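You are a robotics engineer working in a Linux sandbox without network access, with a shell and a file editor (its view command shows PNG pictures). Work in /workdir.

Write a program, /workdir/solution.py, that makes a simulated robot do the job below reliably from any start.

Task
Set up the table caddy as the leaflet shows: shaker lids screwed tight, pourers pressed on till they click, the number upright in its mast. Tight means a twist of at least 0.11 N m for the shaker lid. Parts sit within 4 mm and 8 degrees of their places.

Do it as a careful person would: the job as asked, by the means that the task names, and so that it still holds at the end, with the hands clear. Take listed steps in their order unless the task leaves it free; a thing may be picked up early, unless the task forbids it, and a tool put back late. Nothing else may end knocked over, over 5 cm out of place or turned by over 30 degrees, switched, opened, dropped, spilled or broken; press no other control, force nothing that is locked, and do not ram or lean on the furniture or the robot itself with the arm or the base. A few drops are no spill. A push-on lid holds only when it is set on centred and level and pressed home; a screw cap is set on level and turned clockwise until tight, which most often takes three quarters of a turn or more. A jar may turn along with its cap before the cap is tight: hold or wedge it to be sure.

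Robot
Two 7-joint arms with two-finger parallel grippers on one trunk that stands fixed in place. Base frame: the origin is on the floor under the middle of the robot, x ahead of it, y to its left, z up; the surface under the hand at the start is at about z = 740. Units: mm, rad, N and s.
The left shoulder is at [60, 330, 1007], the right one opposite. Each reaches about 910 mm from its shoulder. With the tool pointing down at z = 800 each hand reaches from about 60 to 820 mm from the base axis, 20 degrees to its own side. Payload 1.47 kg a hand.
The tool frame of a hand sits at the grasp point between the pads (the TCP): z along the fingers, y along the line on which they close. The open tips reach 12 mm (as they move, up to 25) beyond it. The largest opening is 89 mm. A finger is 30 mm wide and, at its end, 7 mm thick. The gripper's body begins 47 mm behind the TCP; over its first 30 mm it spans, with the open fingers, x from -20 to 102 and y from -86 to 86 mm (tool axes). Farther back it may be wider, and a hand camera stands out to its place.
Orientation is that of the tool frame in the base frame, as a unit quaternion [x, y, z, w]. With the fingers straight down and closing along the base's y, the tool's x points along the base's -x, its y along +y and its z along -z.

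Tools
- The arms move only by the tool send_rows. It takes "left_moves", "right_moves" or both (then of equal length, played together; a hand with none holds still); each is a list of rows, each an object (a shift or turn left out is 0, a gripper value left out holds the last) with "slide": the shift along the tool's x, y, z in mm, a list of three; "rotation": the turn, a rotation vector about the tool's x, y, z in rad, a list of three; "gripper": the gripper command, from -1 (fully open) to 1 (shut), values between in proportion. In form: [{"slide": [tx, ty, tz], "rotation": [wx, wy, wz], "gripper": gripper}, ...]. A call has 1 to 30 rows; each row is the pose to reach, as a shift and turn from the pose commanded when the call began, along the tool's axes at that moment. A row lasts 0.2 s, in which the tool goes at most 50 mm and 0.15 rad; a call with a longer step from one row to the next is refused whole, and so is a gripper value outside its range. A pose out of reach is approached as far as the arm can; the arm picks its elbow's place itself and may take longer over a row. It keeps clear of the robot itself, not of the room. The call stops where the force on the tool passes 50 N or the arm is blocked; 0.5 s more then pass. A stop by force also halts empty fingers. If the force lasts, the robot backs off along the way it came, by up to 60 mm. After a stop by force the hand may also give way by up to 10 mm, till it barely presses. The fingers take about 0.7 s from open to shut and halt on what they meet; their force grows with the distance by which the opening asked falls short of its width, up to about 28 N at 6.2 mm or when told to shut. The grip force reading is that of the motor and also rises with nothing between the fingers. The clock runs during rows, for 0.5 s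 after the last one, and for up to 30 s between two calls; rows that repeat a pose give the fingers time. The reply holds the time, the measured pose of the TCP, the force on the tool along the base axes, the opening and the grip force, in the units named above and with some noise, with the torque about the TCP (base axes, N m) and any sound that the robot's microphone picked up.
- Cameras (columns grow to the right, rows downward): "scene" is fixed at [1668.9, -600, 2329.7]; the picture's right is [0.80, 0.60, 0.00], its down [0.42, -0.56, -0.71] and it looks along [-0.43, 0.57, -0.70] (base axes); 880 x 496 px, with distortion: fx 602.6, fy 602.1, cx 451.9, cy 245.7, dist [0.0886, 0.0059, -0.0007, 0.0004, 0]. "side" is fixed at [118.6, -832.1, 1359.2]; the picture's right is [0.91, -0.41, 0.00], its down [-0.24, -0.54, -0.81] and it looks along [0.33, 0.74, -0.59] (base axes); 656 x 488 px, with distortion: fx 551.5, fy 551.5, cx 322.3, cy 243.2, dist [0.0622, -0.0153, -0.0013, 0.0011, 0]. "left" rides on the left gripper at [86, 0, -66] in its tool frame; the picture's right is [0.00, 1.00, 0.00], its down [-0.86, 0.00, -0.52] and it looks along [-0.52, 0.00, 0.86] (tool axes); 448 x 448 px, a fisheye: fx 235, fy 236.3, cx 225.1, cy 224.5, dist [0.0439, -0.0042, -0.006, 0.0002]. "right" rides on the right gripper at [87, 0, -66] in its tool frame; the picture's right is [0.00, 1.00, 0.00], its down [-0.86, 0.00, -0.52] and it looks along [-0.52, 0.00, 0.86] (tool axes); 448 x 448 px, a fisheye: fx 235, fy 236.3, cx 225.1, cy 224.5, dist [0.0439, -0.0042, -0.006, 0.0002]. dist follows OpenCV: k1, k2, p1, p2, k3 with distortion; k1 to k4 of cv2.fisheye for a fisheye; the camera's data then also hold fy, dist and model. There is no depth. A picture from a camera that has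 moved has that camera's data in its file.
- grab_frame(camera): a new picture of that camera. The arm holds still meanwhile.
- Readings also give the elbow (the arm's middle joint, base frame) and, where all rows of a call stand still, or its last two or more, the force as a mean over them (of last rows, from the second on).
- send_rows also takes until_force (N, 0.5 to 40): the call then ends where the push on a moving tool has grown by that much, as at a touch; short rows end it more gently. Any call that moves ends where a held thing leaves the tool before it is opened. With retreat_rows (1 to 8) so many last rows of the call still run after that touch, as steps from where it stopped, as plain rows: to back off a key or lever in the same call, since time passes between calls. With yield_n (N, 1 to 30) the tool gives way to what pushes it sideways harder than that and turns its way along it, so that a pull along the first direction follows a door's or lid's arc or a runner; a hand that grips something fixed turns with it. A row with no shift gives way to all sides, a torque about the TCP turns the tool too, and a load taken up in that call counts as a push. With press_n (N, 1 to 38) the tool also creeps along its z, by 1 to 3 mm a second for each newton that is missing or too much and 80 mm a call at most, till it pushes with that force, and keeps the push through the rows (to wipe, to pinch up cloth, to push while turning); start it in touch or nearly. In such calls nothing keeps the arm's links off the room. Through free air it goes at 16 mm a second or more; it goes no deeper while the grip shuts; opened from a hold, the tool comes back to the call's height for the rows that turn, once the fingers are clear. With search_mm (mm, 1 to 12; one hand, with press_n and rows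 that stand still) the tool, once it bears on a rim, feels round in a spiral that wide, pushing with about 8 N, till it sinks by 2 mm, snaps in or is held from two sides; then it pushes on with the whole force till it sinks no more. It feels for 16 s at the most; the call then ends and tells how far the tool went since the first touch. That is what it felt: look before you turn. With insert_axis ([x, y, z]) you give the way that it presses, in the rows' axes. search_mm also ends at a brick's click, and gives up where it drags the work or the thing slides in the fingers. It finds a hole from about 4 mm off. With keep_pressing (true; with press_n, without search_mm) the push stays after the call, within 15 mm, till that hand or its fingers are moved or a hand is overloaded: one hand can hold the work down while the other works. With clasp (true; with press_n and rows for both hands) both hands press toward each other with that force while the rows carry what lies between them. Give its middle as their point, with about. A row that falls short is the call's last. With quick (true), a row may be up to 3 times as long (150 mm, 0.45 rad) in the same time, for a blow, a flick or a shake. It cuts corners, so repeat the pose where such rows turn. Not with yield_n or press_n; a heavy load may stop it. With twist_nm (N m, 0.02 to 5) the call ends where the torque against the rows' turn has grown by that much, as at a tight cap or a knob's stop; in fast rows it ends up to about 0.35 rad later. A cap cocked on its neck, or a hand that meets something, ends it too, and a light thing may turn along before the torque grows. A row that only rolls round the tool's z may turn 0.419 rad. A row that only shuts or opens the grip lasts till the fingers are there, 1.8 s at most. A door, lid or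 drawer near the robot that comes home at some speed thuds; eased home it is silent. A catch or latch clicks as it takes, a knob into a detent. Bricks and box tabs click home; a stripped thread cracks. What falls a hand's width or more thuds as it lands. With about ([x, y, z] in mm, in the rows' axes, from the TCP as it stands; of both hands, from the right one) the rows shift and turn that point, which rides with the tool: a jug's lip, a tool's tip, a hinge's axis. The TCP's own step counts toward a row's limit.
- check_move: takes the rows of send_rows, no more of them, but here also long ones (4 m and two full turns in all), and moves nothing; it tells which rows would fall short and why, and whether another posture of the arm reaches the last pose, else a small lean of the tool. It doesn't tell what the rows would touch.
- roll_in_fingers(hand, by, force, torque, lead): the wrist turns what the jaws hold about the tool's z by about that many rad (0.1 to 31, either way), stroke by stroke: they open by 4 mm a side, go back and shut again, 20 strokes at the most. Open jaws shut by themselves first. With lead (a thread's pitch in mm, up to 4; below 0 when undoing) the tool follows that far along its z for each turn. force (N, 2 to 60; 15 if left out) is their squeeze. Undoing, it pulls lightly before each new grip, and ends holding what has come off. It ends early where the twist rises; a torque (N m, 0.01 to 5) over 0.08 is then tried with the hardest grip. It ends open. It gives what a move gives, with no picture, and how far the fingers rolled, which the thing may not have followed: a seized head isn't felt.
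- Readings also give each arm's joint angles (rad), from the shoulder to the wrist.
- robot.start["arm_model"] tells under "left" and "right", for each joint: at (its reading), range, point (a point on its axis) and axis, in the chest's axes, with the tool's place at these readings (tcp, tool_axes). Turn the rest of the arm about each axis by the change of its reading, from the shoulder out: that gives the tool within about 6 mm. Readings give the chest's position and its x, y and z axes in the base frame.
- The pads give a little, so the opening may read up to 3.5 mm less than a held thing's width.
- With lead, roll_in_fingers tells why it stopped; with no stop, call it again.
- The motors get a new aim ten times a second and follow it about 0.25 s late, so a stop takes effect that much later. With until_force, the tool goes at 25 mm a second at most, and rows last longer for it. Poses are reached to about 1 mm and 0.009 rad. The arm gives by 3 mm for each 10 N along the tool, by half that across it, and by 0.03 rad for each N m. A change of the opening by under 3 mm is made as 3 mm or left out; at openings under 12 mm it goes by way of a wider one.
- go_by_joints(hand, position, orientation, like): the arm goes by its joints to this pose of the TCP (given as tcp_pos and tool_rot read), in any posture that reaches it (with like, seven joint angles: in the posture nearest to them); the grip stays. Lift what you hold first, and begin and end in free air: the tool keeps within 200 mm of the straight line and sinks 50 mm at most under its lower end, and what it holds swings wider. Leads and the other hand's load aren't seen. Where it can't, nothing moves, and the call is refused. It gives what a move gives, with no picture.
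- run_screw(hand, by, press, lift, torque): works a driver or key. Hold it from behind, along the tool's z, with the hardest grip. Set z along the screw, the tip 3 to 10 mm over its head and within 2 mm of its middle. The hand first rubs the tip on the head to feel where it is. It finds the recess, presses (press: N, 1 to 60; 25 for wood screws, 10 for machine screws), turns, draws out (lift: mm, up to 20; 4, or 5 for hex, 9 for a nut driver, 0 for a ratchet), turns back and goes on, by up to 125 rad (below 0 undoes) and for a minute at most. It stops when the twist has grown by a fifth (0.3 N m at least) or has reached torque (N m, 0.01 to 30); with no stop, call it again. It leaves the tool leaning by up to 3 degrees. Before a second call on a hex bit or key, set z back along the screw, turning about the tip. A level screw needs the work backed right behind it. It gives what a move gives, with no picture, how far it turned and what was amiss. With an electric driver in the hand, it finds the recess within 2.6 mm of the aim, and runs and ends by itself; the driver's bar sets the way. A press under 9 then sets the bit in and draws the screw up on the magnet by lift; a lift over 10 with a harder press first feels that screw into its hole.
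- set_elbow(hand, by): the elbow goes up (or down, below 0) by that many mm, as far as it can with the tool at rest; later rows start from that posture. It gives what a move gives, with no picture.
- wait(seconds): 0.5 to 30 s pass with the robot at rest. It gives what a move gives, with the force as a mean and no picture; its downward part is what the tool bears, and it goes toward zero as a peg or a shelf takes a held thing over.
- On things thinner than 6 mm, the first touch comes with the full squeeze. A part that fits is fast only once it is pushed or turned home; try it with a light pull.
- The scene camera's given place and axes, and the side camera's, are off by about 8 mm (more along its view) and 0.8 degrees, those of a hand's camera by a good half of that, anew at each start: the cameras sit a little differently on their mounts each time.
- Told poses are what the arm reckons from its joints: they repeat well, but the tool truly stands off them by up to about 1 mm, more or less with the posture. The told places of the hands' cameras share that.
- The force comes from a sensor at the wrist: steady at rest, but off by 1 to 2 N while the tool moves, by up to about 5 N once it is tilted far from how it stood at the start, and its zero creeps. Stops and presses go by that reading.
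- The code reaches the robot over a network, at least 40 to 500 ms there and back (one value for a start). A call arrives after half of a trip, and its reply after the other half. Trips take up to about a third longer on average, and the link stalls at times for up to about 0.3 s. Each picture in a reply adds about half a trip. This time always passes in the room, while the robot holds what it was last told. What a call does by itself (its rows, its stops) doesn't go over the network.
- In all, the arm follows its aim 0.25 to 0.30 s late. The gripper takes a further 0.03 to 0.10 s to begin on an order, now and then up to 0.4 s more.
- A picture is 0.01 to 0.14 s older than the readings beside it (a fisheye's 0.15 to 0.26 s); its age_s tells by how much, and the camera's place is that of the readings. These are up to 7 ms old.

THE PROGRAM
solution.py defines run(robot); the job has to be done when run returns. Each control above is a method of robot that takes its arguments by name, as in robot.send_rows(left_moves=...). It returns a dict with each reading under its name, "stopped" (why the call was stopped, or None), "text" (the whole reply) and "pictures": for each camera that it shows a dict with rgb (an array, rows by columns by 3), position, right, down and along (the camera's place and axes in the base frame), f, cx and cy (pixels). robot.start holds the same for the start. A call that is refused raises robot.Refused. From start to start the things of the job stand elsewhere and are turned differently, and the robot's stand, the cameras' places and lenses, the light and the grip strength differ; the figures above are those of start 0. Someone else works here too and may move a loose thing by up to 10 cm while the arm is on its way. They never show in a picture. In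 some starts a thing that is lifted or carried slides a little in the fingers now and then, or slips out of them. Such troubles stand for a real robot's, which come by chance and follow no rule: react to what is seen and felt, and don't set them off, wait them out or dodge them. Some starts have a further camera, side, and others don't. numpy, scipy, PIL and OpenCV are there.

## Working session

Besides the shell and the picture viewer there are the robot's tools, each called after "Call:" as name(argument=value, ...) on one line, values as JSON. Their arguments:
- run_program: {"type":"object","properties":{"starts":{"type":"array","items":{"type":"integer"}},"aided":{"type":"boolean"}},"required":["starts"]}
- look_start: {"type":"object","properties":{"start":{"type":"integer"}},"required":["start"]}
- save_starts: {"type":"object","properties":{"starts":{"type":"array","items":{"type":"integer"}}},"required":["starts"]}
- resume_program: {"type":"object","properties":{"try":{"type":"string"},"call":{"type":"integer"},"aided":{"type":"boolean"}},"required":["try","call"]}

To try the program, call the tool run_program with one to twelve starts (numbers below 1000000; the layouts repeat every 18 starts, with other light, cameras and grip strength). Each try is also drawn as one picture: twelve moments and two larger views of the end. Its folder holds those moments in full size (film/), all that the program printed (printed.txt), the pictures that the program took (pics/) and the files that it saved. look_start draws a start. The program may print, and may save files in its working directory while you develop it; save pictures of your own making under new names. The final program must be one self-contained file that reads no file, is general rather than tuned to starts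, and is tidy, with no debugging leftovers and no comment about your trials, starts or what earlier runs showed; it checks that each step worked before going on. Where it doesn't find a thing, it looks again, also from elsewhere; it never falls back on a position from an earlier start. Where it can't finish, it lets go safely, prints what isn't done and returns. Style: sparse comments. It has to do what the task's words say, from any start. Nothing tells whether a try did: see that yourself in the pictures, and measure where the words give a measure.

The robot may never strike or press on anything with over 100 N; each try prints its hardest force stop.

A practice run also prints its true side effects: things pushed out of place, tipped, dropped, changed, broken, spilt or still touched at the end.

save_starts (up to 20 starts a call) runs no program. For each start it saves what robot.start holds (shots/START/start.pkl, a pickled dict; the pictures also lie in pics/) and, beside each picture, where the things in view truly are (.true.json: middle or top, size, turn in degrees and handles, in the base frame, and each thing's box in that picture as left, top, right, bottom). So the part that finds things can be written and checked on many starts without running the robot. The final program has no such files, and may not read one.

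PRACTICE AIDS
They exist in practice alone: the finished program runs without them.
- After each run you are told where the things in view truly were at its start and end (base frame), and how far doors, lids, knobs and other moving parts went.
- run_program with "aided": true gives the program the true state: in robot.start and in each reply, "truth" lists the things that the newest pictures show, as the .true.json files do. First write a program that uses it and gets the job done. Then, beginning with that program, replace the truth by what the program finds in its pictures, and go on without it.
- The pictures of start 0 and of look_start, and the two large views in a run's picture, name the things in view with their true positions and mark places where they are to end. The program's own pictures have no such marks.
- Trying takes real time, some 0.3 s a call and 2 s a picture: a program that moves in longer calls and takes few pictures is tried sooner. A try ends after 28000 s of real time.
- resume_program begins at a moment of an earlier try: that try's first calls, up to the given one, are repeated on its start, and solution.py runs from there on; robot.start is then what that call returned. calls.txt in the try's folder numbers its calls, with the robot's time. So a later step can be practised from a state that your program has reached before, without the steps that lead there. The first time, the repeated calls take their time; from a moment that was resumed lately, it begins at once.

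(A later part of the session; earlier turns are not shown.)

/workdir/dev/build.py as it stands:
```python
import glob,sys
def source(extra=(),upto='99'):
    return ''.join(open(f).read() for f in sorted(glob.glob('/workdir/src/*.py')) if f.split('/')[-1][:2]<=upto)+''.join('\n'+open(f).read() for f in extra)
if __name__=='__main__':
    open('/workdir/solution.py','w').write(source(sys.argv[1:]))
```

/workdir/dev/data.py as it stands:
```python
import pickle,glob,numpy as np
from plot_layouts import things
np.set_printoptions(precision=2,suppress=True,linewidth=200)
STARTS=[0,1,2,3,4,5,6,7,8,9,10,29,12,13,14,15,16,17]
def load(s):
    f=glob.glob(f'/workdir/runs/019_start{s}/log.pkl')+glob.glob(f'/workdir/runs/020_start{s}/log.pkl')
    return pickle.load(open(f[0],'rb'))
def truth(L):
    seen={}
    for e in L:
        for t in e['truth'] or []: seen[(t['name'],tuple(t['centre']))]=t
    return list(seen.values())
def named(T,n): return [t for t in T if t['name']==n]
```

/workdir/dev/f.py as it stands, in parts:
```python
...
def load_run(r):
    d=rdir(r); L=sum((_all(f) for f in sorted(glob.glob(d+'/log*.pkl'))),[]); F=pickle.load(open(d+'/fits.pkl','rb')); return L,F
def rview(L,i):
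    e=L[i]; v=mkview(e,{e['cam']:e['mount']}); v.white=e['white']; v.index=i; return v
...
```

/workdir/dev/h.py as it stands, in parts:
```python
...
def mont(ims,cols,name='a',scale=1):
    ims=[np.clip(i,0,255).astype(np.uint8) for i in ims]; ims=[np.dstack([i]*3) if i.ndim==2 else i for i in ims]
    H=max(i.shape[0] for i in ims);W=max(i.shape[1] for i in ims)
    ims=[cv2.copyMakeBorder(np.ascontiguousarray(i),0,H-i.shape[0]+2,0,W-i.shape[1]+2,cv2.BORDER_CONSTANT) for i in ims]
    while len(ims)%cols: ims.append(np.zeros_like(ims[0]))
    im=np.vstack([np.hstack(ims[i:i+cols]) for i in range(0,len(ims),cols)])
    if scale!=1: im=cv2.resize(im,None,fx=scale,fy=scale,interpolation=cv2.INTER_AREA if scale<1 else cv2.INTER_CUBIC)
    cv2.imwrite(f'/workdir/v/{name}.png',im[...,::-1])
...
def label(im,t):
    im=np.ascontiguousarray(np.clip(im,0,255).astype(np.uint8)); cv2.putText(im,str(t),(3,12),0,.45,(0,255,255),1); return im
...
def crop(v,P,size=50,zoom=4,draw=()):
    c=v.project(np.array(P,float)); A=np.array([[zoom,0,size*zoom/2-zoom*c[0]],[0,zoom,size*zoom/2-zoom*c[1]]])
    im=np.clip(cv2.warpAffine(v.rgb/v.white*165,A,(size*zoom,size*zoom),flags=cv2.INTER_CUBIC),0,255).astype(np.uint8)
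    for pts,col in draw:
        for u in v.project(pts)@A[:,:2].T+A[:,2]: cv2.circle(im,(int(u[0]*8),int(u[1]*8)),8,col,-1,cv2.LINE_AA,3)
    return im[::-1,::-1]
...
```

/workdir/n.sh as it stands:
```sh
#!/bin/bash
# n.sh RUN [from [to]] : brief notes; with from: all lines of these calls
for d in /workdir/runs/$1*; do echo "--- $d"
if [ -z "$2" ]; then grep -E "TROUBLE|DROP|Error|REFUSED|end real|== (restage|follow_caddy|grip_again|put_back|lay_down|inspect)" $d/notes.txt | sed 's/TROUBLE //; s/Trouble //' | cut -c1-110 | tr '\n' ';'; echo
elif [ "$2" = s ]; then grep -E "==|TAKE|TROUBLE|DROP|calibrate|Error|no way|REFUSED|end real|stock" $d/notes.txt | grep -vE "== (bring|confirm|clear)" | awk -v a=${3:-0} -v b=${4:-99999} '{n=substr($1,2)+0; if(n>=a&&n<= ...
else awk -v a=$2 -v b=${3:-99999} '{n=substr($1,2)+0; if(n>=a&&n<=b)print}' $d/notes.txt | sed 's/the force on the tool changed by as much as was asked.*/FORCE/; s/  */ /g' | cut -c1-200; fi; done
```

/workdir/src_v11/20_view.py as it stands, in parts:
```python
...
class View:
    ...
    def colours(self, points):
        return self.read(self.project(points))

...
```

Call:
resume_program(try="063_start204", call=354)

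```text
start 204: the program ran to its end; ended at 789 s after 120 calls; force stops 0; side effects: none; picture: runs/065_start204/film.png
truly, at the start (base frame, mm): table caddy middle [641.0, -28.0, 756.0], turned -88.0 degrees; cheese shaker middle [436.0, 6.0, 777.0], turned -124.0 degrees; chili shaker middle [651.0, 210.0, 777.0], turned -128.0 degrees; herb shaker middle [488.0, 218.0, 777.0], turned -85.0 degrees; oil cruet middle [484.0, 112.0, 793.0], turned 174.0 degrees; vinegar cruet middle [627.0, 303.0, 793.0], turned 180.0 degrees; number mast middle [697.0, -199.0, 815.0], turned -98.0 degrees; table number card middle [685.0, -283.0, 776.0], turned -98.0 degrees; shaker lid middle [578.0, -369.0, 749.0], turned 10.0 degrees; shaker lid middle [474.0, -254.0, 749.0], turned -98.0 degrees; shaker lid middle [471.0, -138.0, 749.0], turned 103.0 degrees; pourer middle [403.0, -180.0, 755.0], turned 169.0 degrees; pourer middle [554.0, -276.0, 755.0], turned -174.0 degrees; number holder middle [691.0, -244.0, 751.0], turned -98.0 degrees; pump knob middle [590.0, 435.0, 751.0], turned -90.0 degrees; portion collar middle [490.0, 480.0, 746.0], turned -90.0 degrees
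truly, at the end (base frame, mm): table caddy middle [641.0, -31.0, 756.0], turned -90.0 degrees; cheese shaker middle [604.0, 37.0, 785.0], turned 49.0 degrees; chili shaker middle [605.0, -30.0, 785.0], turned -172.0 degrees; herb shaker middle [605.0, -100.0, 785.0], turned 149.0 degrees; oil cruet middle [484.0, 112.0, 793.0], turned 174.0 degrees; vinegar cruet middle [627.0, 303.0, 793.0], turned 180.0 degrees; number mast middle [697.0, -199.0, 815.0], turned -98.0 degrees; table number card middle [685.0, -283.0, 776.0], turned -98.0 degrees; shaker lid middle [605.0, -30.0, 819.0], turned -174.0 degrees; shaker lid middle [605.0, -100.0, 819.0], turned 46.0 degrees; shaker lid middle [604.0, 37.0, 819.0], turned 167.0 degrees; pourer middle [403.0, -180.0, 755.0], turned 169.0 degrees; pourer middle [554.0, -276.0, 755.0], turned -174.0 degrees; number holder middle [691.0, -244.0, 751.0], turned -98.0 degrees; caddy leaflet middle [853.0, 46.0, 873.0], turned -89.0 degrees; portion collar middle [490.0, 480.0, 746.0], turned -90.0 degrees
-1 12 9 2.5 shift -0.6 -5.0 
 M 16 24 55 56 61 61 59 45 46 52 41 52 51 55 46 56 
 T 0 1 1 5 5 7 10 12 12 11 13 10 13 12 16 23
 after [ 2.4  0.1 -0. ]
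-1 11 3.5 2 shift 0.3 0.9 
 M 11 16 33 51 51 43 42 30 42 32 8 19 9 30 
 T -0 1 2 0 2 9 14 12 23 9 4 4 9 33
 after [ 0.5 -0.1  3.2]
-1 11 9 4.5 shift 4.9 -3.9 
 M 10 17 22 54 49 45 44 
 T -0 1 1 7 9 22 31
 after [-0.1 -0.7  1. ]
-1 12 12 3 shift 3.6 -5.0 
 M 16 21 23 57 45 47 58 55 58 
 T 0 -0 -0 6 7 21 27 27 31
 after [-0.3 -0.2  0.1]
-1 11 3.5 4.5 shift 7.5 -0.2 
 M 17 17 24 52 49 56 49 54 46 54 49 25 23 21 44 45 
 T -0 0 0 4 3 10 14 16 19 20 23 4 2 9 28 40
 after [-6.4 -0.5  3.6]
-1 13 7 2 shift 3.1 -3.3 
 M -6 9 20 24 27 22 20 25 23 19 16 18 25 21 31 23 
 T 1 -2 1 1 1 4 5 -1 5 6 4 4 6 8 12 6
 after [-3.  -0.6  3.4]
1 12 9 2.5 shift -5.4 -5.0 
 M 29 36 51 67 37 16 30 
 T 2 5 3 4 10 14 35
 after [-1.6  0.4 -0.7]
```

```bash
cd /workdir && cat src/50_scene.py
```

```text
# ---------------------------------------------------------------- what stands where

PARTS = {'shaker': SHAKERS, 'cruet': CRUETS, 'mast': ['mast'], 'card': ['card'],
         'lid': ['lid'] * 3, 'pourer': ['pourer'] * 2}
SURE = {'caddy': 0.5, 'holder': 0.33, 'shaker': 0.36, 'cruet': 0.36, 'lid': 0.4, 'pourer': 0.42,
        'mast': 0.36, 'card': 0.36}
PLAIN, LIKELY, SEATED = 0.48, 0.33, 0.3
FROM_CORNER = {'shelf': (810, 550, 0), 'cabinet': (-220, -370, 0)}
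WORK_AREA = 490, 1000
HOLDER_PLAY = 8.5 * DEG


def ranked(options):
    return [thing for _, thing in sorted(options, key=lambda option: -option[0])]


def spread_out(points):
    chosen = []
    for point in points:
        if all(np.linalg.norm(point - other) > 60 for other in chosen):
            chosen.append(point)
    return chosen


class Scene:
    def __init__(self, things=()):
        self.things = list(things)
        self.corner = None
        self.misread_lids = []

    def get(self, name):
        return next((thing for thing in self.things if thing.name == name), None)

    def loose(self, kind):
        return [thing for thing in self.things if thing.kind == kind and thing.base is None]

    def on(self, base):
        return [thing for thing in self.things if thing.base is base]

    def but(self, *these):
        return [thing for thing in self.things if thing not in these]

    def shift(self, thing, position, frame):
        """Moves a thing along with all that rests in it."""
        turn = frame @ thing.frame.T
        for other in self.on(thing):
            self.shift(other, position + turn @ (other.position - thing.position), turn @ other.frame)
        thing.position, thing.frame = position, frame

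    def inland(self, points):
        """How far points lie within this job's part of the counter."""
        offset = (points - self.corner)[..., :2]
        return np.minimum(offset, WORK_AREA - offset).min(-1)

    def taken(self, *but):
        def test(points):
            low = points * [1, 1, 0] + (TABLE + 10) * UP
            return np.any([thing.distance(low) < 8 for thing in self.but(*but)], 0) | (self.inland(low) < -5)
        return test

    def hidden(self, thing):
        """A test for the points of a thing that others cover in a picture."""
        def test(points, view):
            rays = points[:, None] + unit(view.eye - points)[:, None] * np.arange(8, 190, 4.0)[:, None]
            covered = np.zeros(len(points), bool)
            for other in self.but(thing):
                if other.distance(rays[::6, ::4]).min() < 30:
                    covered |= (other.distance(rays) < 1.5).any(1)
            return covered
        return test

    def track(self, thing, views, span, yaw=0.0, start=None):
        """Fits a thing near its last place; span gives the shifts and turns allowed, in level axes with this yaw."""
        ways, basis, start = np.flatnonzero(span), spin(yaw), start or thing
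        pivot = start.position + start.frame[:, 2] * GRIP_HEIGHT.get(thing.kind, 0)

        def pose(values):
            six = np.zeros(6)
            six[ways] = values
            turn = turned(basis @ six[3:])
            return pivot + basis @ six[:3] + turn @ (start.position - pivot), turn @ start.frame

        span = (np.array(span) * [1, 1, 1, DEG, DEG, DEG])[ways]
        if thing.kind == 'lid' and not thing.pitch and ways[-1] == 5:
            return fit_lid(views, pose, np.zeros(len(ways) - 1), span[:-1], self.hidden(thing))
        return fit(views, shape_of(thing.kind, thing.pitch), pose, np.zeros(len(ways)), span, self.hidden(thing))

    def locate(self, thing, views, reach):
        """Fits a thing within reach of its place; along a slot, the slot tells that better than a picture."""
        turn = 12 if thing.lying else 0 if thing.pitch or thing.kind in ROUND else 6 if thing.kind in PARTS else 4
        along = not (thing.kind in FLAT and thing.base)
        rough = self.track(thing, views, (reach * along, reach, 0, 0, 0, turn), thing.yaw)
        # Leaving the height free takes up what is left of the camera's error.
        fine = 2.5 * along, 2.5, 2.5, 0, 0, turn / 6
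        fits = [self.track(thing, views, fine, thing.yaw, start) for start in (thing, rough)]
        return replace(max(fits, key=score_of), seen=fits[0].seen)

    def measure(self, thing, views, reach=12, lenient=False):
        """Corrects a thing's place, unless too little of it is in sight."""
        found = self.locate(thing, views, reach)
        if found.seen < 0.1:
            return
        lenient = lenient or np.linalg.norm((found.position - thing.position)[:2]) < 2.5
        if found.score < SURE[thing.kind] * (0.75 if lenient else 1):
            raise Lost(thing)
        self.shift(thing, np.r_[found.position[:2], thing.position[2]], found.frame)

    def tipped_over(self, pourer, view):
        """Whether a lying pourer is in the other of its two rests."""
        place = np.r_[pourer.point(z=GRIP_HEIGHT['pourer'])[:2], pourer.yaw]
        other = Thing('pourer', 'pourer', *resting('pourer', 115 if pourer.pitch == 90 else 90)(place))
        return Scene(self.but(pourer)).locate(other, [view], 12).score > self.locate(pourer, [view], 3).score + 0.03

    def check_side(self, lid, view):
        """Tells from a close picture which way up a lid is; a mistake is noted for the next stocktaking."""
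        pitch = 0 if shows_holes(view, lid.position[:2]) else 180
        if pitch != lid.pitch:
            self.misread_lids.append(resting('lid', pitch)(lid.position[:2]))
            raise Lost(lid)

    def still_there(self, thing, view):
        try:
            self.measure(thing, [view])
        except Lost:
            return False
        return True

    def measure_held(self, hand, view, doubt=0.0):
        """Finds how the held thing lies in the fingers; a slide has to fit better than none by the doubt."""
        thing, yaw, fits = hand.held, hand.pose[3], []
        offset, frame = hand.first_hold
        unslid = replace(thing, position=hand.tcp + hand.tool @ offset, frame=hand.tool @ frame)
        from_above = abs(unit(unslid.position - view.eye)[2]) > 0.4
        in_depth = from_above and thing.kind not in FLAT
        for drop, tip, reach in [(0, 0, 0.2), *product((-7, 7, 22), (0, 8), [1])]:
            start = replace(unslid, position=unslid.position - drop * UP)
            rough = self.track(thing, [view], np.multiply(reach, (6 * in_depth, 0, 8, 0, tip, 0)), yaw, start)
            found = self.track(thing, [view], (1.5 * in_depth, 2 * from_above, 1.5, 0, tip / 4, 0), yaw, rough)
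            fits.append((found.score - doubt * bool(drop) - 0.1 * bool(tip) - 0.04 * (drop > 15), found))
        _, found = max(fits, key=lambda entry: entry[0])
        if max(found.score for _, found in fits) < SURE[thing.kind] - 0.06:
            raise Trouble(f'the {thing.name} is not seen well in the hand')
        thing.position, thing.frame = found.position, found.frame
        hand.hold = (thing.position - hand.tcp) @ hand.tool, hand.tool.T @ thing.frame

    def put(self, name, found):
        if not self.get(name):
            self.things.append(Thing(name, name, found.position, found.frame))
        self.shift(self.get(name), found.position, found.frame)

    def shown(self, thing, views):
        """How well the pictures show a thing in its seat."""
        near = nearest_views(views, thing.point(z=GRIP_HEIGHT[thing.kind]), 4)
        turn = 0 if thing.kind in ROUND else 4
        found = self.track(thing, near, (4, 4, 4 * (thing.kind == 'lid'), 0, 0, turn))
        return found.score - 0.2 * (thing.kind == 'card' and len(views) > 1 and not name_of(views, found, 'card'))

    def in_seats(self, name, kind, views):
        """A part in each of its empty seats, with how well that fits; an empty well looks a bit like a jar."""
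        for base, foot in SEATS[name].items():
            base = self.get(base)
            if base and name not in [thing.name for thing in self.on(base)] and base.base is not self.get('holder'):
                for tilt in product((0, -HOLDER_PLAY, HOLDER_PLAY) if base.kind == 'holder' else [0], repeat=2):
                    thing = Thing(name, kind, base.point(*foot), base.frame @ turned([*tilt, 0]), base)
                    yield self.shown(thing, views) - 0.1 * (kind in JARS) - 0.06 * any(tilt), thing

    def lacking(self):
        names = [name for names in PARTS.values() for name in names]
        for thing in self.things:
            if thing.kind in PARTS:
                names.remove(thing.name)
        return names

    def has_room(self, thing):
        return thing not in self.things and (thing.base or not self.taken()(thing.point(z=GRIP_HEIGHT[thing.kind])))

    def accept(self, options, least):
        """Adds the best of these scored things, as far as they are lacking and their place is free."""
        for thing in ranked(option for option in options if option[0] > least):
            if thing.name in self.lacking() and self.has_room(thing):
                self.things.append(thing)

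    def take_stock(self, views, caddy):
        """Finds all things anew: first the plain ones, then the doubtful and, on a later look, the fallen.
        Returns the places that need a closer look."""
        later = bool(self.things)
        self.things = [thing for thing in self.things if thing.seated or thing.kind not in PARTS]
        self.put('caddy', caddy)
        if not later:
            self.corner = find_corner(views)
            self.things += [Thing(name, name, self.corner + place, np.eye(3)) for name, place in FROM_CORNER.items()]
            self.put('leaflet', find_leaflet(views))
        self.put('holder', find_holder(views, self.taken(self.get('holder')), self.get('holder')))
        for thing in sorted(self.things, key=lambda thing: -thing.position[2]):
            if thing.base and not thing.base.closed and not self.on(thing) and self.shown(thing, views) < SEATED:
                self.things.remove(thing)

        def search(finder, kind):
            return [(found.score, Thing(name, kind, found.position, found.frame))
                    for name, found in finder(views, kind, self.taken())]

        options = {kind: [] for kind in PARTS}
        for least, (kind, names) in product((PLAIN, LIKELY), PARTS.items()):
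            wanted = set(names) & set(self.lacking())
            if wanted and least == PLAIN:
                options[kind] += [] if kind in FLAT else search(find_loose, kind)
                options[kind] += [option for name in wanted for option in self.in_seats(name, kind, views)]
            elif wanted and later and kind != 'pourer':
                options[kind] += search(find_fallen, kind)
            self.accept(options[kind], least)
        for lid, (position, frame) in product(self.loose('lid'), self.misread_lids):
            if np.linalg.norm((lid.position - position)[:2]) < 8:
                lid.position, lid.frame = position, frame
        guesses = ranked(option for kind in PARTS if set(PARTS[kind]) & set(self.lacking()) for option in options[kind])
        doubtful = [lid for lid in self.loose('lid') if lid.pitch] + list(filter(self.has_room, guesses))
        return spread_out([thing.point(z=GRIP_HEIGHT[thing.kind] / 2) for thing in doubtful])[:3]

    def free_spots(self, thing, near):
        """Roomy places on the counter, spread out, near a point."""
        spots = self.corner + [(x, y, 0) for x in range(70, 400, 35) for y in range(70, 850, 35)]
        room = np.min([other.distance(spots + 12 * UP) for other in self.but(thing)], 0)
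        order = np.argsort(np.linalg.norm(spots - near, axis=1) / 8 - np.minimum(room, 100))
        return spread_out(spots[order][room[order] > 42])[:12]
```

```bash
cd /workdir && ./n.sh 063_start208 522 546 | cut -c1-190
```

```text
--- /workdir/runs/063_start208
[522 876s] > r 3 [ 526.6 -110.8 921.8] 22.7 -0.1 F [-0.3, 0.6, 0.3] Tz 0.02 w 12.1 j 0.5 0.2 -0.0 1.9 0.0 1.0 0.0 
[523 880s] > r 22 {'until_force': 4} [ 527. -110.4 886.9] 22.7 -0.0 F [-0.3, 0.7, 1.2] Tz 0.02 w 12.1 j 0.5 0.2 -0.0 2.0 0.0 0.9 0.0 FORCE
[523 880s] == caught right
[524 881s] > r 10 {'until_force': 2} [ 527. -111.2 887. ] 22.6 -0.1 F [0.0, 1.1, 0.6] Tz 0.01 w 12.1 j 0.5 0.2 -0.0 2.0 0.0 0.9 0.0 FORCE
[525 883s] > r 10 {'until_force': 2} [ 526.3 -109.6 887.1] 22.6 -0.0 F [-0.2, -0.3, 1.0] Tz 0.01 w 12.1 j 0.5 0.2 -0.0 2.0 0.0 0.9 0.0 FORCE
[526 884s] > r 3 [ 526.9 -110.8 887.1] 22.6 -0.0 F [0.0, 0.7, 0.5] Tz 0.02 w 12.1 j 0.5 0.2 -0.0 2.0 0.0 0.9 0.0 
[527 884s] look 67
[527 884s] fit 397 caddy v 67 (12, 12, 0, 0, 0, 4) score 0.65 seen 0.31 d [0.2 0.4 0. ] 
[527 884s] fit 398 caddy v 67 (2.5, 2.5, 2.5, 0, 0, 0.6666666666666666) score 0.65 seen 0.31 d [0.2 0.5 0.7] 
[527 884s] fit 399 caddy v 67 (2.5, 2.5, 2.5, 0, 0, 0.6666666666666666) score 0.65 seen 0.31 d [0.2 0.5 0.7] 
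[527 884s] == confirm right 
[528 886s] > r 3 [ 526.9 -110.9 887.1] 22.6 -0.0 F [-0.2, 0.9, 0.5] Tz 0.02 w 12.1 j 0.5 0.2 -0.0 2.0 0.0 0.9 0.0 
[529 886s] > r 1 {'g': 0.41} [ 526.8 -110.9 887.1] 22.6 0.2 F [-0.1, 0.8, 0.6] Tz 0.01 w 26.4 j 0.5 0.2 -0.0 2.0 0.0 0.9 0.0 
[530 888s] > r 6 [ 526.8 -110.6 932.3] 22.6 0.2 F [-0.2, 0.8, 0.9] Tz 0.01 w 26.4 j 0.5 0.2 -0.0 1.9 0.0 1.0 0.0 
[531 888s] look 68
[531 888s] fit 400 caddy v 68 (6, 6, 0, 0, 0, 4) score 0.63 seen 0.33 d [ 0.2 -0.2 0. ] 
[531 888s] fit 401 caddy v 68 (2.5, 2.5, 2.5, 0, 0, 0.6666666666666666) score 0.64 seen 0.33 d [ 0.2 -0.2 0.3] 
[531 888s] fit 402 caddy v 68 (2.5, 2.5, 2.5, 0, 0, 0.6666666666666666) score 0.64 seen 0.33 d [ 0.2 -0.2 0.3] 
[531 888s] fit 403 mast v 68 (4, 4, 0, 0, 0, 4) score 0.56 seen 0.90 d [-1. 0.2 0. ] 
[531 888s] == slot_card card
[531 888s] TAKE card right cost 0.7 yaw 88 lean 0 set 22
[532 890s] > r 1 {'g': np.float64(0.39)} [ 526.8 -110.6 932.2] 22.6 0.2 F [-0.2, 0.8, 0.9] Tz 0.01 w 26.4 j 0.5 0.2 -0.0 1.9 0.0 1.0 0.0 
[533 891s] > r 3 [ 526.8 -110.8 962.4] 22.6 0.2 F [-0.2, 0.2, 0.4] Tz 0.01 w 26.4 j 0.5 0.2 -0.0 1.9 0.0 1.1 0.0 
[534 892s] > r 0 {'off': 0.7} [ 612.5 -172.9 952.8] 58.8 0.0 F [-0.1, 0.7, 0.6] Tz 0.02 w 26.4 j 0.3 0.4 -0.0 1.6 0.0 1.2 -0.8 
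[535 894s] > r 0 {'off': 0.7} [ 680.4 -222.1 897.5] 87.9 0.1 F [0.4, 0.6, 0.8] Tz 0.02 w 26.4 j 0.1 0.6 0.0 1.4 -0.0 1.1 -1.3 
[536 897s] > r 12 {'until_force': 12} [ 679.9 -222.8 850.6] 87.7 0.0 F [-0.3, 0.8, 1.1] Tz 0.02 w 26.4 j 0.1 0.7 0.0 1.5 -0.0 1.0 -1.3 
[537 897s] look 69
[537 897s] fit 404 holder v 69 (12, 12, 0, 0, 0, 4) score 0.69 seen 0.85 d [0.7 0.4 0. ] 
[537 897s] fit 405 holder v 69 (2.5, 2.5, 2.5, 0, 0, 0.6666666666666666) score 0.69 seen 0.85 d [0.8 0.4 0.1] 
[537 897s] fit 406 holder v 69 (2.5, 2.5, 2.5, 0, 0, 0.6666666666666666) score 0.69 seen 0.85 d [0.8 0.4 0.1] 
[537 897s] fit 407 card v 69 (0, 4, 0, 0, 0, 6) score 0.59 seen 0.85 d [0. 0.1 0. ] 
[537 897s] fit 408 card v 69 (0.0, 2.5, 2.5, 0, 0, 1.0) score 0.61 seen 0.84 d [-0. 0.1 -0.4] 
[537 897s] fit 409 card v 69 (0.0, 2.5, 2.5, 0, 0, 1.0) score 0.61 seen 0.84 d [ 0. 0.1 -0.4] 
[538 899s] > r 3 [ 680.4 -223.3 838.9] 88.3 0.0 F [-0.1, 0.7, 0.8] Tz 0.02 w 26.4 j 0.1 0.7 0.1 1.5 -0.0 1.0 -1.3 
[539 901s] > r 9 {'until_force': 8} [ 681.1 -223.2 806.2] 88.3 0.0 F [-0.1, 0.7, 0.7] Tz 0.02 w 26.4 j 0.1 0.7 0.1 1.5 -0.0 0.9 -1.3 
[540 901s] look 70
[540 901s] fit 410 card v 70 (0, 5, 0, 0, 0, 6) score 0.73 seen 0.84 d [ 0. -0.2 0. ] 
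[540 901s] fit 411 card v 70 (0.0, 2.5, 2.5, 0, 0, 1.0) score 0.73 seen 0.84 d [ 0. -0.2 0. ] 
[540 901s] fit 412 card v 70 (0.0, 2.5, 2.5, 0, 0, 1.0) score 0.73 seen 0.84 d [ 0. -0.2 0. ] 
[541 902s] > r 1 {'g': 1} [ 681. -223.2 806.3] 88.3 0.0 F [-0.6, 0.7, 0.8] Tz 0.01 w 2.8 j 0.1 0.7 0.1 1.5 -0.0 0.9 -1.3 
[542 904s] > r 5 [ 681.3 -222.9 834.4] 88.3 0.0 F [-0.1, 0.6, 0.8] Tz 0.02 w 2.8 j 0.1 0.7 0.1 1.5 -0.0 1.0 -1.3 
[542 904s] == bring right 
[543 905s] > r 4 [ 681.7 -223. 865.9] 88.3 0.1 F [-0.4, 0.6, 0.8] Tz 0.02 w 0.0 j 0.1 0.6 0.1 1.4 -0.0 1.1 -1.3 the held thing left the tool; the commanded pose is now the 
[544 907s] > r 0 {'seconds': 1} [ 681.6 -223.1 865.8] 88.3 0.0 F [-0.4, 0.6, 0.7] Tz 0.01 w 0.0 j 0.1 0.6 0.1 1.4 -0.0 1.1 -1.3 
[544 907s] TROUBLE Trouble the card slipped out of the hand
[544 907s] == clear
[545 908s] > r 6 [ 681.2 -223.5 910.8] 88.3 0.0 F [0.2, 0.6, 0.6] Tz 0.02 w 0.0 j 0.1 0.6 0.1 1.4 -0.0 1.2 -1.3 
[546 910s] > r 3 [ 680.8 -223.7 935.2] 88.3 0.0 F [-0.1, 0.4, 0.6] Tz 0.02 w 0.0 j 0.1 0.6 0.1 1.3 -0.0 1.2 -1.3 
```

```bash
cd /workdir/dev && cat h.py | head -40; cat > /tmp/l.py <<'E'
from f import *
L,F=load_run('063_start208'); P=np.array([633,-221,754.])
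ims=[]
for i in range(71,84):
    v=rview(L,i)
    if v.colours(P[None])[1][0]: ims.append(label(crop(v,P,120,3,[]),str(i)))
mont(ims[-8:],4)
E
PYTHONPATH=.:$PYTHONPATH python3 /tmp/l.py
```

```text
import sys,time,pickle,glob
sys.path.insert(0,'/workdir/dev')
from build import source
from data import *
open('/tmp/sol.py','w').write(source()); sys.path.insert(0,'/tmp')
from sol import *
import sol
def mkview(e,mount=None):
    h=e['cam']; s=e['state']
    v=View(e['pic'],np.array(s[h+'_tcp_pos'],float),Rotation.from_quat(s[h+'_tool_rot']).as_matrix(),s[h+'_grip_width'],np.zeros(6) if mount is None else mount[h]); v.hand=h; v.tag=e['tag']; v.truth=e.get('truth')
    return v
def rload(r): return pickle.load(open(glob.glob(f'/workdir/runs/{r}*')[0]+'/log.pkl','rb'))
def whiten(vs):
    for h in('left','right'):
        g=[v for v in vs if v.hand==h]
        if not g: continue
        c=np.vstack([v.counter_colours() for v in g]); tint=np.median(c/c.mean(1,keepdims=True),0)
        for v in g: v.balance(tint)
def mont(ims,cols,name='a',scale=1):
    ims=[np.clip(i,0,255).astype(np.uint8) for i in ims]; ims=[np.dstack([i]*3) if i.ndim==2 else i for i in ims]
    H=max(i.shape[0] for i in ims);W=max(i.shape[1] for i in ims)
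    ims=[cv2.copyMakeBorder(np.ascontiguousarray(i),0,H-i.shape[0]+2,0,W-i.shape[1]+2,cv2.BORDER_CONSTANT) for i in ims]
    while len(ims)%cols: ims.append(np.zeros_like(ims[0]))
    im=np.vstack([np.hstack(ims[i:i+cols]) for i in range(0,len(ims),cols)])
    if scale!=1: im=cv2.resize(im,None,fx=scale,fy=scale,interpolation=cv2.INTER_AREA if scale<1 else cv2.INTER_CUBIC)
    cv2.imwrite(f'/workdir/v/{name}.png',im[...,::-1])
def top(a): return np.ascontiguousarray(a.swapaxes(0,1)[::-1,::-1])
def label(im,t):
    im=np.ascontiguousarray(np.clip(im,0,255).astype(np.uint8)); cv2.putText(im,str(t),(3,12),0,.45,(0,255,255),1); return im
def survey(s):
    M=pickle.load(open('/workdir/dev/mounts.pkl','rb'))[s]; L=load(s); vs=[mkview(e,M) for e in L[2:]]; whiten(vs); return vs,truth(L)
def crop(v,P,size=50,zoom=4,draw=()):
    c=v.project(np.array(P,float)); A=np.array([[zoom,0,size*zoom/2-zoom*c[0]],[0,zoom,size*zoom/2-zoom*c[1]]])
    im=np.clip(cv2.warpAffine(v.rgb/v.white*165,A,(size*zoom,size*zoom),flags=cv2.INTER_CUBIC),0,255).astype(np.uint8)
    for pts,col in draw:
        for u in v.project(pts)@A[:,:2].T+A[:,2]: cv2.circle(im,(int(u[0]*8),int(u[1]*8)),8,col,-1,cv2.LINE_AA,3)
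    return im[::-1,::-1]
def gn(views,outline,p,scale,wi=(4,3,2,2,1.5,1.5,1.5,1.5),damp=.3):
    p=np.array(p,float); scale=np.array(scale,float)
    for w in wi:
```

View /workdir/v/a.png

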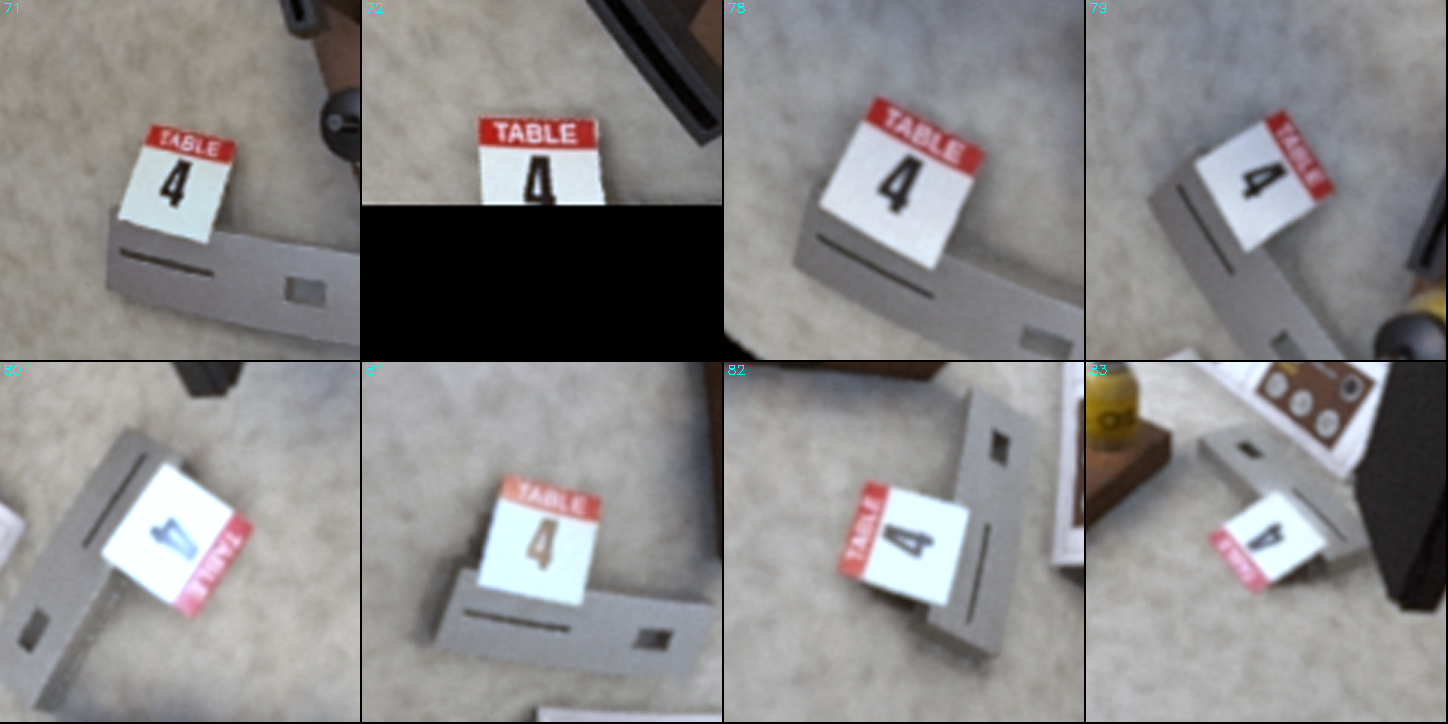

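```bash
cd /workdir && cat src/35_find.py; sed -n '1,200p' src/25_fit.py
```

```text
# ---------------------------------------------------------------- finding things

def redness(colour):
    return np.log((colour[..., 0] + 0.05) / (colour[..., 1] + 0.05))


def yellowness(colour):
    return np.log((colour[..., 1] + 0.05) / (colour[..., 2] + 0.05))


def black(colour):
    return (colour.max(-1) < 0.45) & (np.abs(redness(colour)) < 0.2)


def showing(views, point):
    return [view for view in views if view.colours(point[None])[1].all()] or views


def nearest_views(views, point, count=5):
    point = np.array(point, float)
    return sorted(showing(views, point), key=lambda view: np.linalg.norm((view.eye - point) * [1, 1, 0.5]))[:count]


def jar_name(views, jar, kind):
    """Tells a jar by the colour of its label, in the pictures that face it best."""
    radius, heights = {'shaker': (24, (26, 29, 43, 46)), 'cruet': (21, (37, 40, 61, 64))}[kind]
    middle = jar.position + np.mean(heights) * jar.frame[:, 2]

    def size(view):
        eye = (view.eye - middle) @ jar.frame
        return np.hypot(*eye[:2]) / (eye @ eye)

    samples = [np.zeros((1, 3))]
    for view in sorted(showing(views, middle), key=size)[-5:]:
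        eye = (view.eye - middle) @ jar.frame
        near_side = radius * heading(np.arctan2(eye[1], eye[0]) + np.linspace(-0.7, 0.7, 9))
        colour, free = view.colours(jar.position + np.vstack([near_side + z * UP for z in heights]) @ jar.frame.T)
        samples.append(colour[free])
    colour = np.median(np.vstack(samples), 0)
    red, yellow, light = redness(colour), yellowness(colour), colour.mean()
    if kind == 'cruet':
        return 'oil' if yellow > 0.6 else 'vinegar' if red > 0.25 and light < 0.42 else None
    return 'chili' if red > 0.4 else 'herbs' if red < -0.16 else 'cheese' if light > 0.36 and yellow < 0.3 else None


def share(views, found, points, test):
    """The share of a thing's points whose colour passes the test."""
    colours = (view.colours(found.position + points @ found.frame.T) for view in views)
    passed = np.hstack([test(colour)[free] for colour, free in colours])
    return passed.sum() / max(len(passed), 1)


def shows_print(view, card):
    """Whether a picture shows the card's red band over its pale face."""
    bands = [line((-26, y, 55), (26, y, 55))[:, 0] for y in (-2.5, -1.5, 1.5, 2.5)]
    margins = np.vstack([line((x, 0, 22), (x, 0, 44))[:, 0] for x in (-25, -22, 22, 25)])
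    red = max(share([view], card, band, lambda colour: redness(colour) > 0.2) for band in bands)
    return red > 0.5 and share([view], card, margins, lambda colour: colour.mean(-1) > 0.5) > 0.4


def name_of(views, found, kind):
    """What a thing of this kind is by its colours; None if they do not suit it."""
    if kind in JARS:
        return jar_name(views, found, kind)
    if kind == 'mast':
        post = line((0, 0, 10), (0, 0, 135))[:, 0]
        return kind if share(nearest_views(views, found.position), found, post, black) > 0.5 else None
    if kind == 'card':
        return kind if any(shows_print(view, found) for view in nearest_views(views, found.position)) else None
    return kind


def darkness(view, spots):
    """How much darker spots on a lid are than the metal on both sides of them, and where the picture can tell."""
    colour, free = view.colours(np.array([spots] + [spots + 4.2 * heading(k * PI / 3) for k in range(6)]))
    shade = np.log(colour.mean(-1) + 0.1)
    return (shade[1:4] + shade[4:]).min(0) / 2 - shade[0], free.all(0) & ~view.glare(colour[0])


def hole_depth(views, found):
    depth, telling = np.hstack([darkness(view, found.position + LID_HOLES @ found.frame.T) for view in views])
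    return np.median(depth[telling > 0]) if telling.sum() > 3 else 0.07


def shows_holes(view, place):
    """Whether a close picture shows the holes of an upright lid near a place on the counter."""
    feet = np.array([(*(place + shift), TABLE) for shift in product(range(-12, 13), repeat=2)])
    holes = np.array([LID_HOLES @ spin(turn * DEG) for turn in range(0, 45, 5)])
    depth, _ = darkness(view, holes[:, :, None] + feet)
    return np.median(depth, 1).max() > 0.17


def fit_lid(views, pose, start, span, hidden=None):
    """Fits a lid whose turn is the last of the values; the score includes the darkness of its holes."""
    fits = [fit(views, lid_shape, pose, [*start, turn * DEG], [*span, 8 * DEG], hidden) for turn in (-15, 0, 15)]
    for found in fits:
        found.score += np.clip(2 * hole_depth(views, found) - 0.2, -0.3, 0.15)
    return max(fits, key=score_of)


def fit_pourer(views, place, span):
    fits = [fit(views, pourer_shape, resting('pourer'), place, (span, span))]
    for pose in resting('pourer', 90), resting('pourer', 115):
        rough = [fit(views, pourer_shape, pose, [*place, turn * PI / 4], (span, span, PI / 8)) for turn in range(8)]
        found = fit(views, pourer_shape, pose, max(rough, key=score_of).values, (2, 2, 6 * DEG))
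        past_tip = fit(views, lambda eye: flanks([(2.5, 50), (2.5, 75)], eye), pose, found.values, (1.5, 1.5, DEG))
        fits.append(replace(found, score=found.score + min(0.25 - past_tip.score, 0)))
    best = max(fits, key=score_of)
    best.score += min(share(views, best, ring(7, 8)[:, 0], black) - 0.6, 0)
    return best


def score_of(found):
    return found.score


def best_turn(plan, yaws, score, count=1):
    best, best_yaw = -np.inf, 0.0
    for yaw in yaws:
        scores = score(spin(yaw))
        best, best_yaw = np.maximum(best, scores), np.where(scores > best, yaw, best_yaw)
    return [np.r_[plan.points[cell][:2], best_yaw[cell]] for cell, _ in plan.peaks(best, count, 40)]


def turns_from(before):
    """The yaws to try for a thing; one that was seen before is not turned end for end."""
    return before.yaw + np.arange(-90, 90, 3) * DEG if before else np.arange(0, 360, 3) * DEG


def find_caddy(views, before=None):
    plan = Plan(views, CADDY_TOP, 3.0)
    wood = plan.share(lambda c: (redness(c) > 0.12) & (redness(c) < 0.6) & (yellowness(c) > 0))
    yellow = plan.share(lambda c: yellowness(c) > 0.4)
    inside = np.vstack([oblong(210 - 2 * k, 140 - 2 * k)[:, 0] for k in (5, 15, 30)])
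    outside, tag = oblong(245, 175)[:, 0], line((-88, 4, 0), (-48, 4, 0))[:, 0]
    return best_turn(plan, turns_from(before), lambda turn: (
        plan.match(CADDY_RIM @ turn.T) + 0.15 * plan.mean(yellow, tag @ turn.T)
        + 0.4 * (plan.mean(wood, inside @ turn.T) - plan.mean(wood, outside @ turn.T))))[0]


def find_holder(views, taken, before=None):
    """The holder's x axis runs from the mast to the card."""
    dark = Plan(views, TABLE + 146).share(black)
    rim, card = (Plan(views, TABLE + z) for z in (22, 67))
    free, laden = ~taken(rim.points), 0.0 if before else 0.5
    bar, around = oblong(60, 6, centre=(-45, 0))[:, 0], oblong(96, 40, centre=(-45, 0))[:, 0]
    places = best_turn(rim, turns_from(before), lambda turn: free * (
        rim.match(oblong(160, 50) @ turn.T) + laden * card.match(oblong(60, 3, centre=(40, 0)) @ turn.T)
        + laden * (rim.mean(dark, bar @ turn.T) - rim.mean(dark, around @ turn.T))), 5 if before else 1)
    return max((fit(nearest_views(views, [*place[:2], TABLE]), holder_shape, standing(TABLE), place, (6, 6, 4 * DEG))
                for place in places), key=score_of)


def find_corner(views):
    """The counter's near right corner."""
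    plan = Plan(views, TABLE, 4.0)
    x, y = plan.points[0, :, 0], plan.points[:, 0, 1]
    front = x[np.argmax(plan.edges.real[y > -450].mean(0) * (x < 560))]
    end = y[np.argmin(plan.edges.real[:, (x > front) & (x < front + 350)].mean(1) * (y < -450))]
    return np.array([front, end, TABLE])


def find_leaflet(views):
    plan = Plan(views, TABLE, 4.0, BACK)
    paper = plan.share(lambda c: (yellowness(c) < -0.05) & (c.mean(-1) > 0.55))
    edge, behind, before = (line((-200, y, 0), (200, y, 0)) for y in (0, 20, -20))
    ends = np.vstack([line((x, 10, 0), (x, 40, 0))[:, 0] for x in (-225, 225)])
    places = best_turn(plan, np.arange(-120, -59, 2) * DEG, lambda turn: (
        plan.match(edge @ turn.T) + plan.mean(paper, behind[:, 0] @ turn.T) - plan.mean(paper, before[:, 0] @ turn.T)
        - 0.2 * plan.mean(paper, ends @ turn.T)), 3)
    return max((fit(views, leaflet_shape, leaning, place, (8, 30, 2 * DEG)) for place in places), key=score_of)


def find_loose(views, kind, taken):
    """Jars, lids or pourers on the counter as (name, fit); taken tells which places other things fill."""
    plan = Plan(views, TABLE + (66.4 if kind in JARS else 15))
    if kind == 'cruet':
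        score = (plan.match(ring(21.1)) + Plan(views, TABLE + 83).match(ring(12.4))) / 2
    elif kind == 'pourer':
        light = plan.share(lambda c: c.mean(-1) > 0.5)
        score = plan.mean(plan.share(black), round_body((2, 0), (5, 0), (8, 0))) + plan.mean(light, ring(28)[:, 0]) - 1
    else:
        score = plan.match(ring(18.3 if kind == 'shaker' else 22.7))
    found = []
    for cell, strength in plan.peaks(np.where(taken(plan.points), -1, score), 7, 30):
        place = plan.points[cell][:2]
        near = nearest_views(views, plan.points[cell], 4)
        if kind == 'lid':
            best = fit_lid(near[:3], standing(TABLE), place, (4, 4))
        elif kind == 'pourer':
            best = fit_pourer(near, place, 5)
        else:
            best = fit(near, SHAPES[kind], standing(TABLE), place, (6, 6))
        found.append((name_of(views, best, kind), replace(best, score=0.7 * best.score + 0.3 * strength)))
    return found


def find_fallen(views, kind, taken):
    """Like find_loose, for the rests in which a part only ends up by falling."""
    found = []
    for pitch in [pitch for pitch in RESTS[kind] if pitch or kind in FLAT]:
        pose, shape = resting(kind, pitch), shape_of(kind, pitch)
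        position, frame = pose(np.zeros(3))
        outline = placed(shape(((TABLE + 600) * UP - position) @ frame), position, frame)
        middle = outline[:, 0, 0].mean()
        outline[:, 0, 0] -= middle
        plan = Plan(views, np.percentile(outline[:, 0, 2], 25 if pitch == 90 else 75))
        free = ~taken(plan.points)
        yaws = np.arange(0, 360 if pitch < 180 else 1, 7.5) * DEG
        for x, y, yaw in best_turn(plan, yaws, lambda turn: free * plan.match(outline @ turn.T), 9):
            near = nearest_views(views, (x, y, TABLE + 20), 4)
            if pitch != 90:
                ways = [(yaw, 0)]
            elif kind == 'card':
                ways = product(yaw + np.arange(4) * PI / 2, [0])
            else:
                ways = product((yaw, yaw + PI), (-13, 0, 13))
            fits = [fit(near, shape, pose, [x, y, way] + (shift - middle) * heading(way), (7, 7, 9 * DEG))
                    for way, shift in ways]
            best = max(fits, key=lambda one: one.score + (kind == 'card' and bool(name_of(near, one, kind))))
            if not taken(best.position + GRIP_HEIGHT[kind] * best.frame[:, 2]):
                plainness = 0.15 if kind == 'lid' and pitch == 90 else 0.06
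                best.score = best.score * min(best.seen / 1.5, 1) - plainness
                found.append((name_of(views, best, kind), best))
    return found


def calibrate(views):
    """One camera's mounting error from its pictures of the empty caddy."""
    pose, caddy = standing(TABLE), find_caddy(views[:1])

    def fits(some, mount, reach):
        for view in some:
            view.correct(mount)
        return [fit([view], caddy_shape, pose, caddy, (reach, reach, reach / 6 * DEG)) for view in some]

    depths = np.outer(np.arange(-30, 31, 6), np.eye(6)[2])
    mount = max(depths, key=lambda mount: sum(map(score_of, fits(views[:2], mount, 18))))
    for count, reach, within in (2, 18, 3), (2, 3, 2), (3, 18, 3), (6, 12, 3), (6, 3, 2), (6, 0, 1.5):
        places = [found.values for found in fits(views[:count], mount, reach)] if reach else [caddy] * count
        marks = []
        for view, (position, frame) in zip(views, map(pose, places)):
            local = caddy_shape((view.eye - position) @ frame)
            trace = Trace(view, placed(local, position, frame), 6)
            offsets, weights = trace.nearest(within)
            pixels = trace.at + offsets[:, None] * trace.normal
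            marks.append((local[:, 0], pixels, trace.normal * np.sqrt(weights)[:, None]))

        def misfits(values):
            position, frame = pose(values[:3])
            for view, (points, pixels, normals) in zip(views, marks):
                view.correct(values[3:])
                yield ((view.project(position + points @ frame.T) - pixels) * normals).sum(1)

        solved = least_squares(lambda v: np.hstack([*misfits(v), v[3:] / [8, 8, 16, 1.4, 1.4, 1.4]]),
                               np.r_[caddy, mount], loss='soft_l1', f_scale=0.2, x_scale=[1, 1, 0.01] + [1] * 6).x
        caddy, mount = solved[:3], solved[3:]
    if np.median([found.score for found in fits(views, mount, 0.6)]) < 0.58:
        raise Trouble('the pictures of the caddy do not agree')
    return mount


# ---------------------------------------------------------------- fitting outlines to pictures

class Trace:
    """The contrast across each point of an outline, within so many pixels of where it is expected."""

    STEP = 0.5

    def __init__(self, view, edges, reach, hidden=None):
        self.at = view.project(edges[:, 0])
        along = view.project(edges[:, 0] + edges[:, 1]) - self.at
        along /= np.linalg.norm(along, axis=1, keepdims=True) + 1e-9
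        self.normal = along[:, ::-1] * [1, -1]
        self.offsets = np.arange(-reach, reach + 0.1, self.STEP)
        across = self.at[:, None] + self.offsets[:, None] * self.normal[:, None]
        colour, free = view.read(np.array([across + side * along[:, None] for side in (-1.5, 0, 1.5)]))
        colour = colour.mean(0)
        slope = ndimage.gaussian_filter1d(colour, 1.5, axis=1, order=1, mode='nearest') / self.STEP
        level = ndimage.gaussian_filter1d(colour.mean(2), 5, axis=1, mode='nearest') + 0.15
        self.size = np.linalg.norm(slope, axis=2)
        self.free = free[1] & ~hidden(edges[:, 0], view)[:, None] if hidden else free[1]
        self.strength = self.free * self.size / (self.size + 0.07 * level)
        self.seen = self.free[:, len(self.offsets) // 2]
        self.washed_out = self.seen & view.glare(colour[:, np.abs(self.offsets) <= 1]).all(1)

    def support(self, shifts):
        """Sum of the contrast met when the points are shifted by so many pixels (points by trials)."""
        ridge = self.strength - 0.6 * ndimage.uniform_filter1d(self.strength, 13, axis=1, mode='nearest')
        cells = np.clip(np.rint((shifts - self.offsets[0]) / self.STEP).astype(int), 0, len(self.offsets) - 1)
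        return np.take_along_axis(np.where(self.free, ridge, 0.1), cells, 1).sum(0)

    def nearest(self, within):
        """Offset and weight of the best edge near each point."""
        left, here, right = self.size[:, :-2], self.size[:, 1:-1], self.size[:, 2:]
        nearness = np.clip(1 - (self.offsets[1:-1] / within) ** 2, 0, 1)
        merit = (here > left) * (here >= right) * self.strength[:, 1:-1] * nearness
        rows, best = np.arange(len(merit)), merit.argmax(1)
        left, here, right = left[rows, best], here[rows, best], right[rows, best]
        fraction = np.clip(0.5 * (left - right) / np.minimum(left - 2 * here + right, -1e-9), -1, 1)
        return self.offsets[best + 1] + fraction * self.STEP, merit[rows, best] ** 2


@dataclass
class Fit:
    values: np.ndarray
    score: float
    seen: float
    position: np.ndarray
    frame: np.ndarray


def fit(views, shape, pose, start, span, hidden=None):
    """Moves a shape, standing at pose(values), onto the edges of the pictures, within start +- span."""
    values, span = np.array(start, float), np.array(span, float)

    def trace(reach=None):
        position, frame = pose(values)
        nudged = [pose(values + nudge) for nudge in np.diag(span / 100)]
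        traces, slopes = [], []
        for view in views:
            local = shape((view.eye - position) @ frame)
            edges = placed(local, position, frame)
            pixels = view.project(edges[:, 0])
            moved = np.stack([view.project(p + local[:, 0] @ f.T) - pixels for p, f in nudged], 2) * 100
            wide = reach or min(np.ceil(np.percentile(np.linalg.norm(moved, axis=1).sum(1), 90)) + 4, 70)
            traces.append(Trace(view, edges, wide, hidden))
            slopes.append(np.einsum('nik,ni->nk', moved, traces[-1].normal))
        return traces, slopes

    traces, slopes = trace()
    counts = np.clip(np.percentile(np.abs(np.vstack(slopes)), 85, axis=0) / 0.7, 1, 12000 ** (1 / len(span)) / 2)
    trials = np.stack(np.meshgrid(*[np.linspace(-1, 1, 2 * int(n) + 1) for n in counts]), -1).reshape(-1, len(span))
    support = [sum(t.support(s @ some.T) for t, s in zip(traces, slopes))
               for some in np.array_split(trials, len(trials) // 1500 + 1)]
    values += span * trials[np.hstack(support).argmax()]
    for within in (3.0, 2.0, 1.5, 1.5):
        traces, slopes = trace(6)
        offsets, weights = np.hstack([t.nearest(within) for t in traces])
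        slope = np.vstack(slopes)
        values += span * np.linalg.solve(slope.T * weights @ slope + 2 * np.eye(len(span)), slope.T * weights @ offsets)
    seen = np.hstack([t.seen for t in traces])
    telling = seen.sum() - 0.75 * sum(t.washed_out.sum() for t in traces)
    return Fit(values, np.sqrt(weights).sum() / max(telling, 15), seen.mean() * len(views), *pose(values))
```

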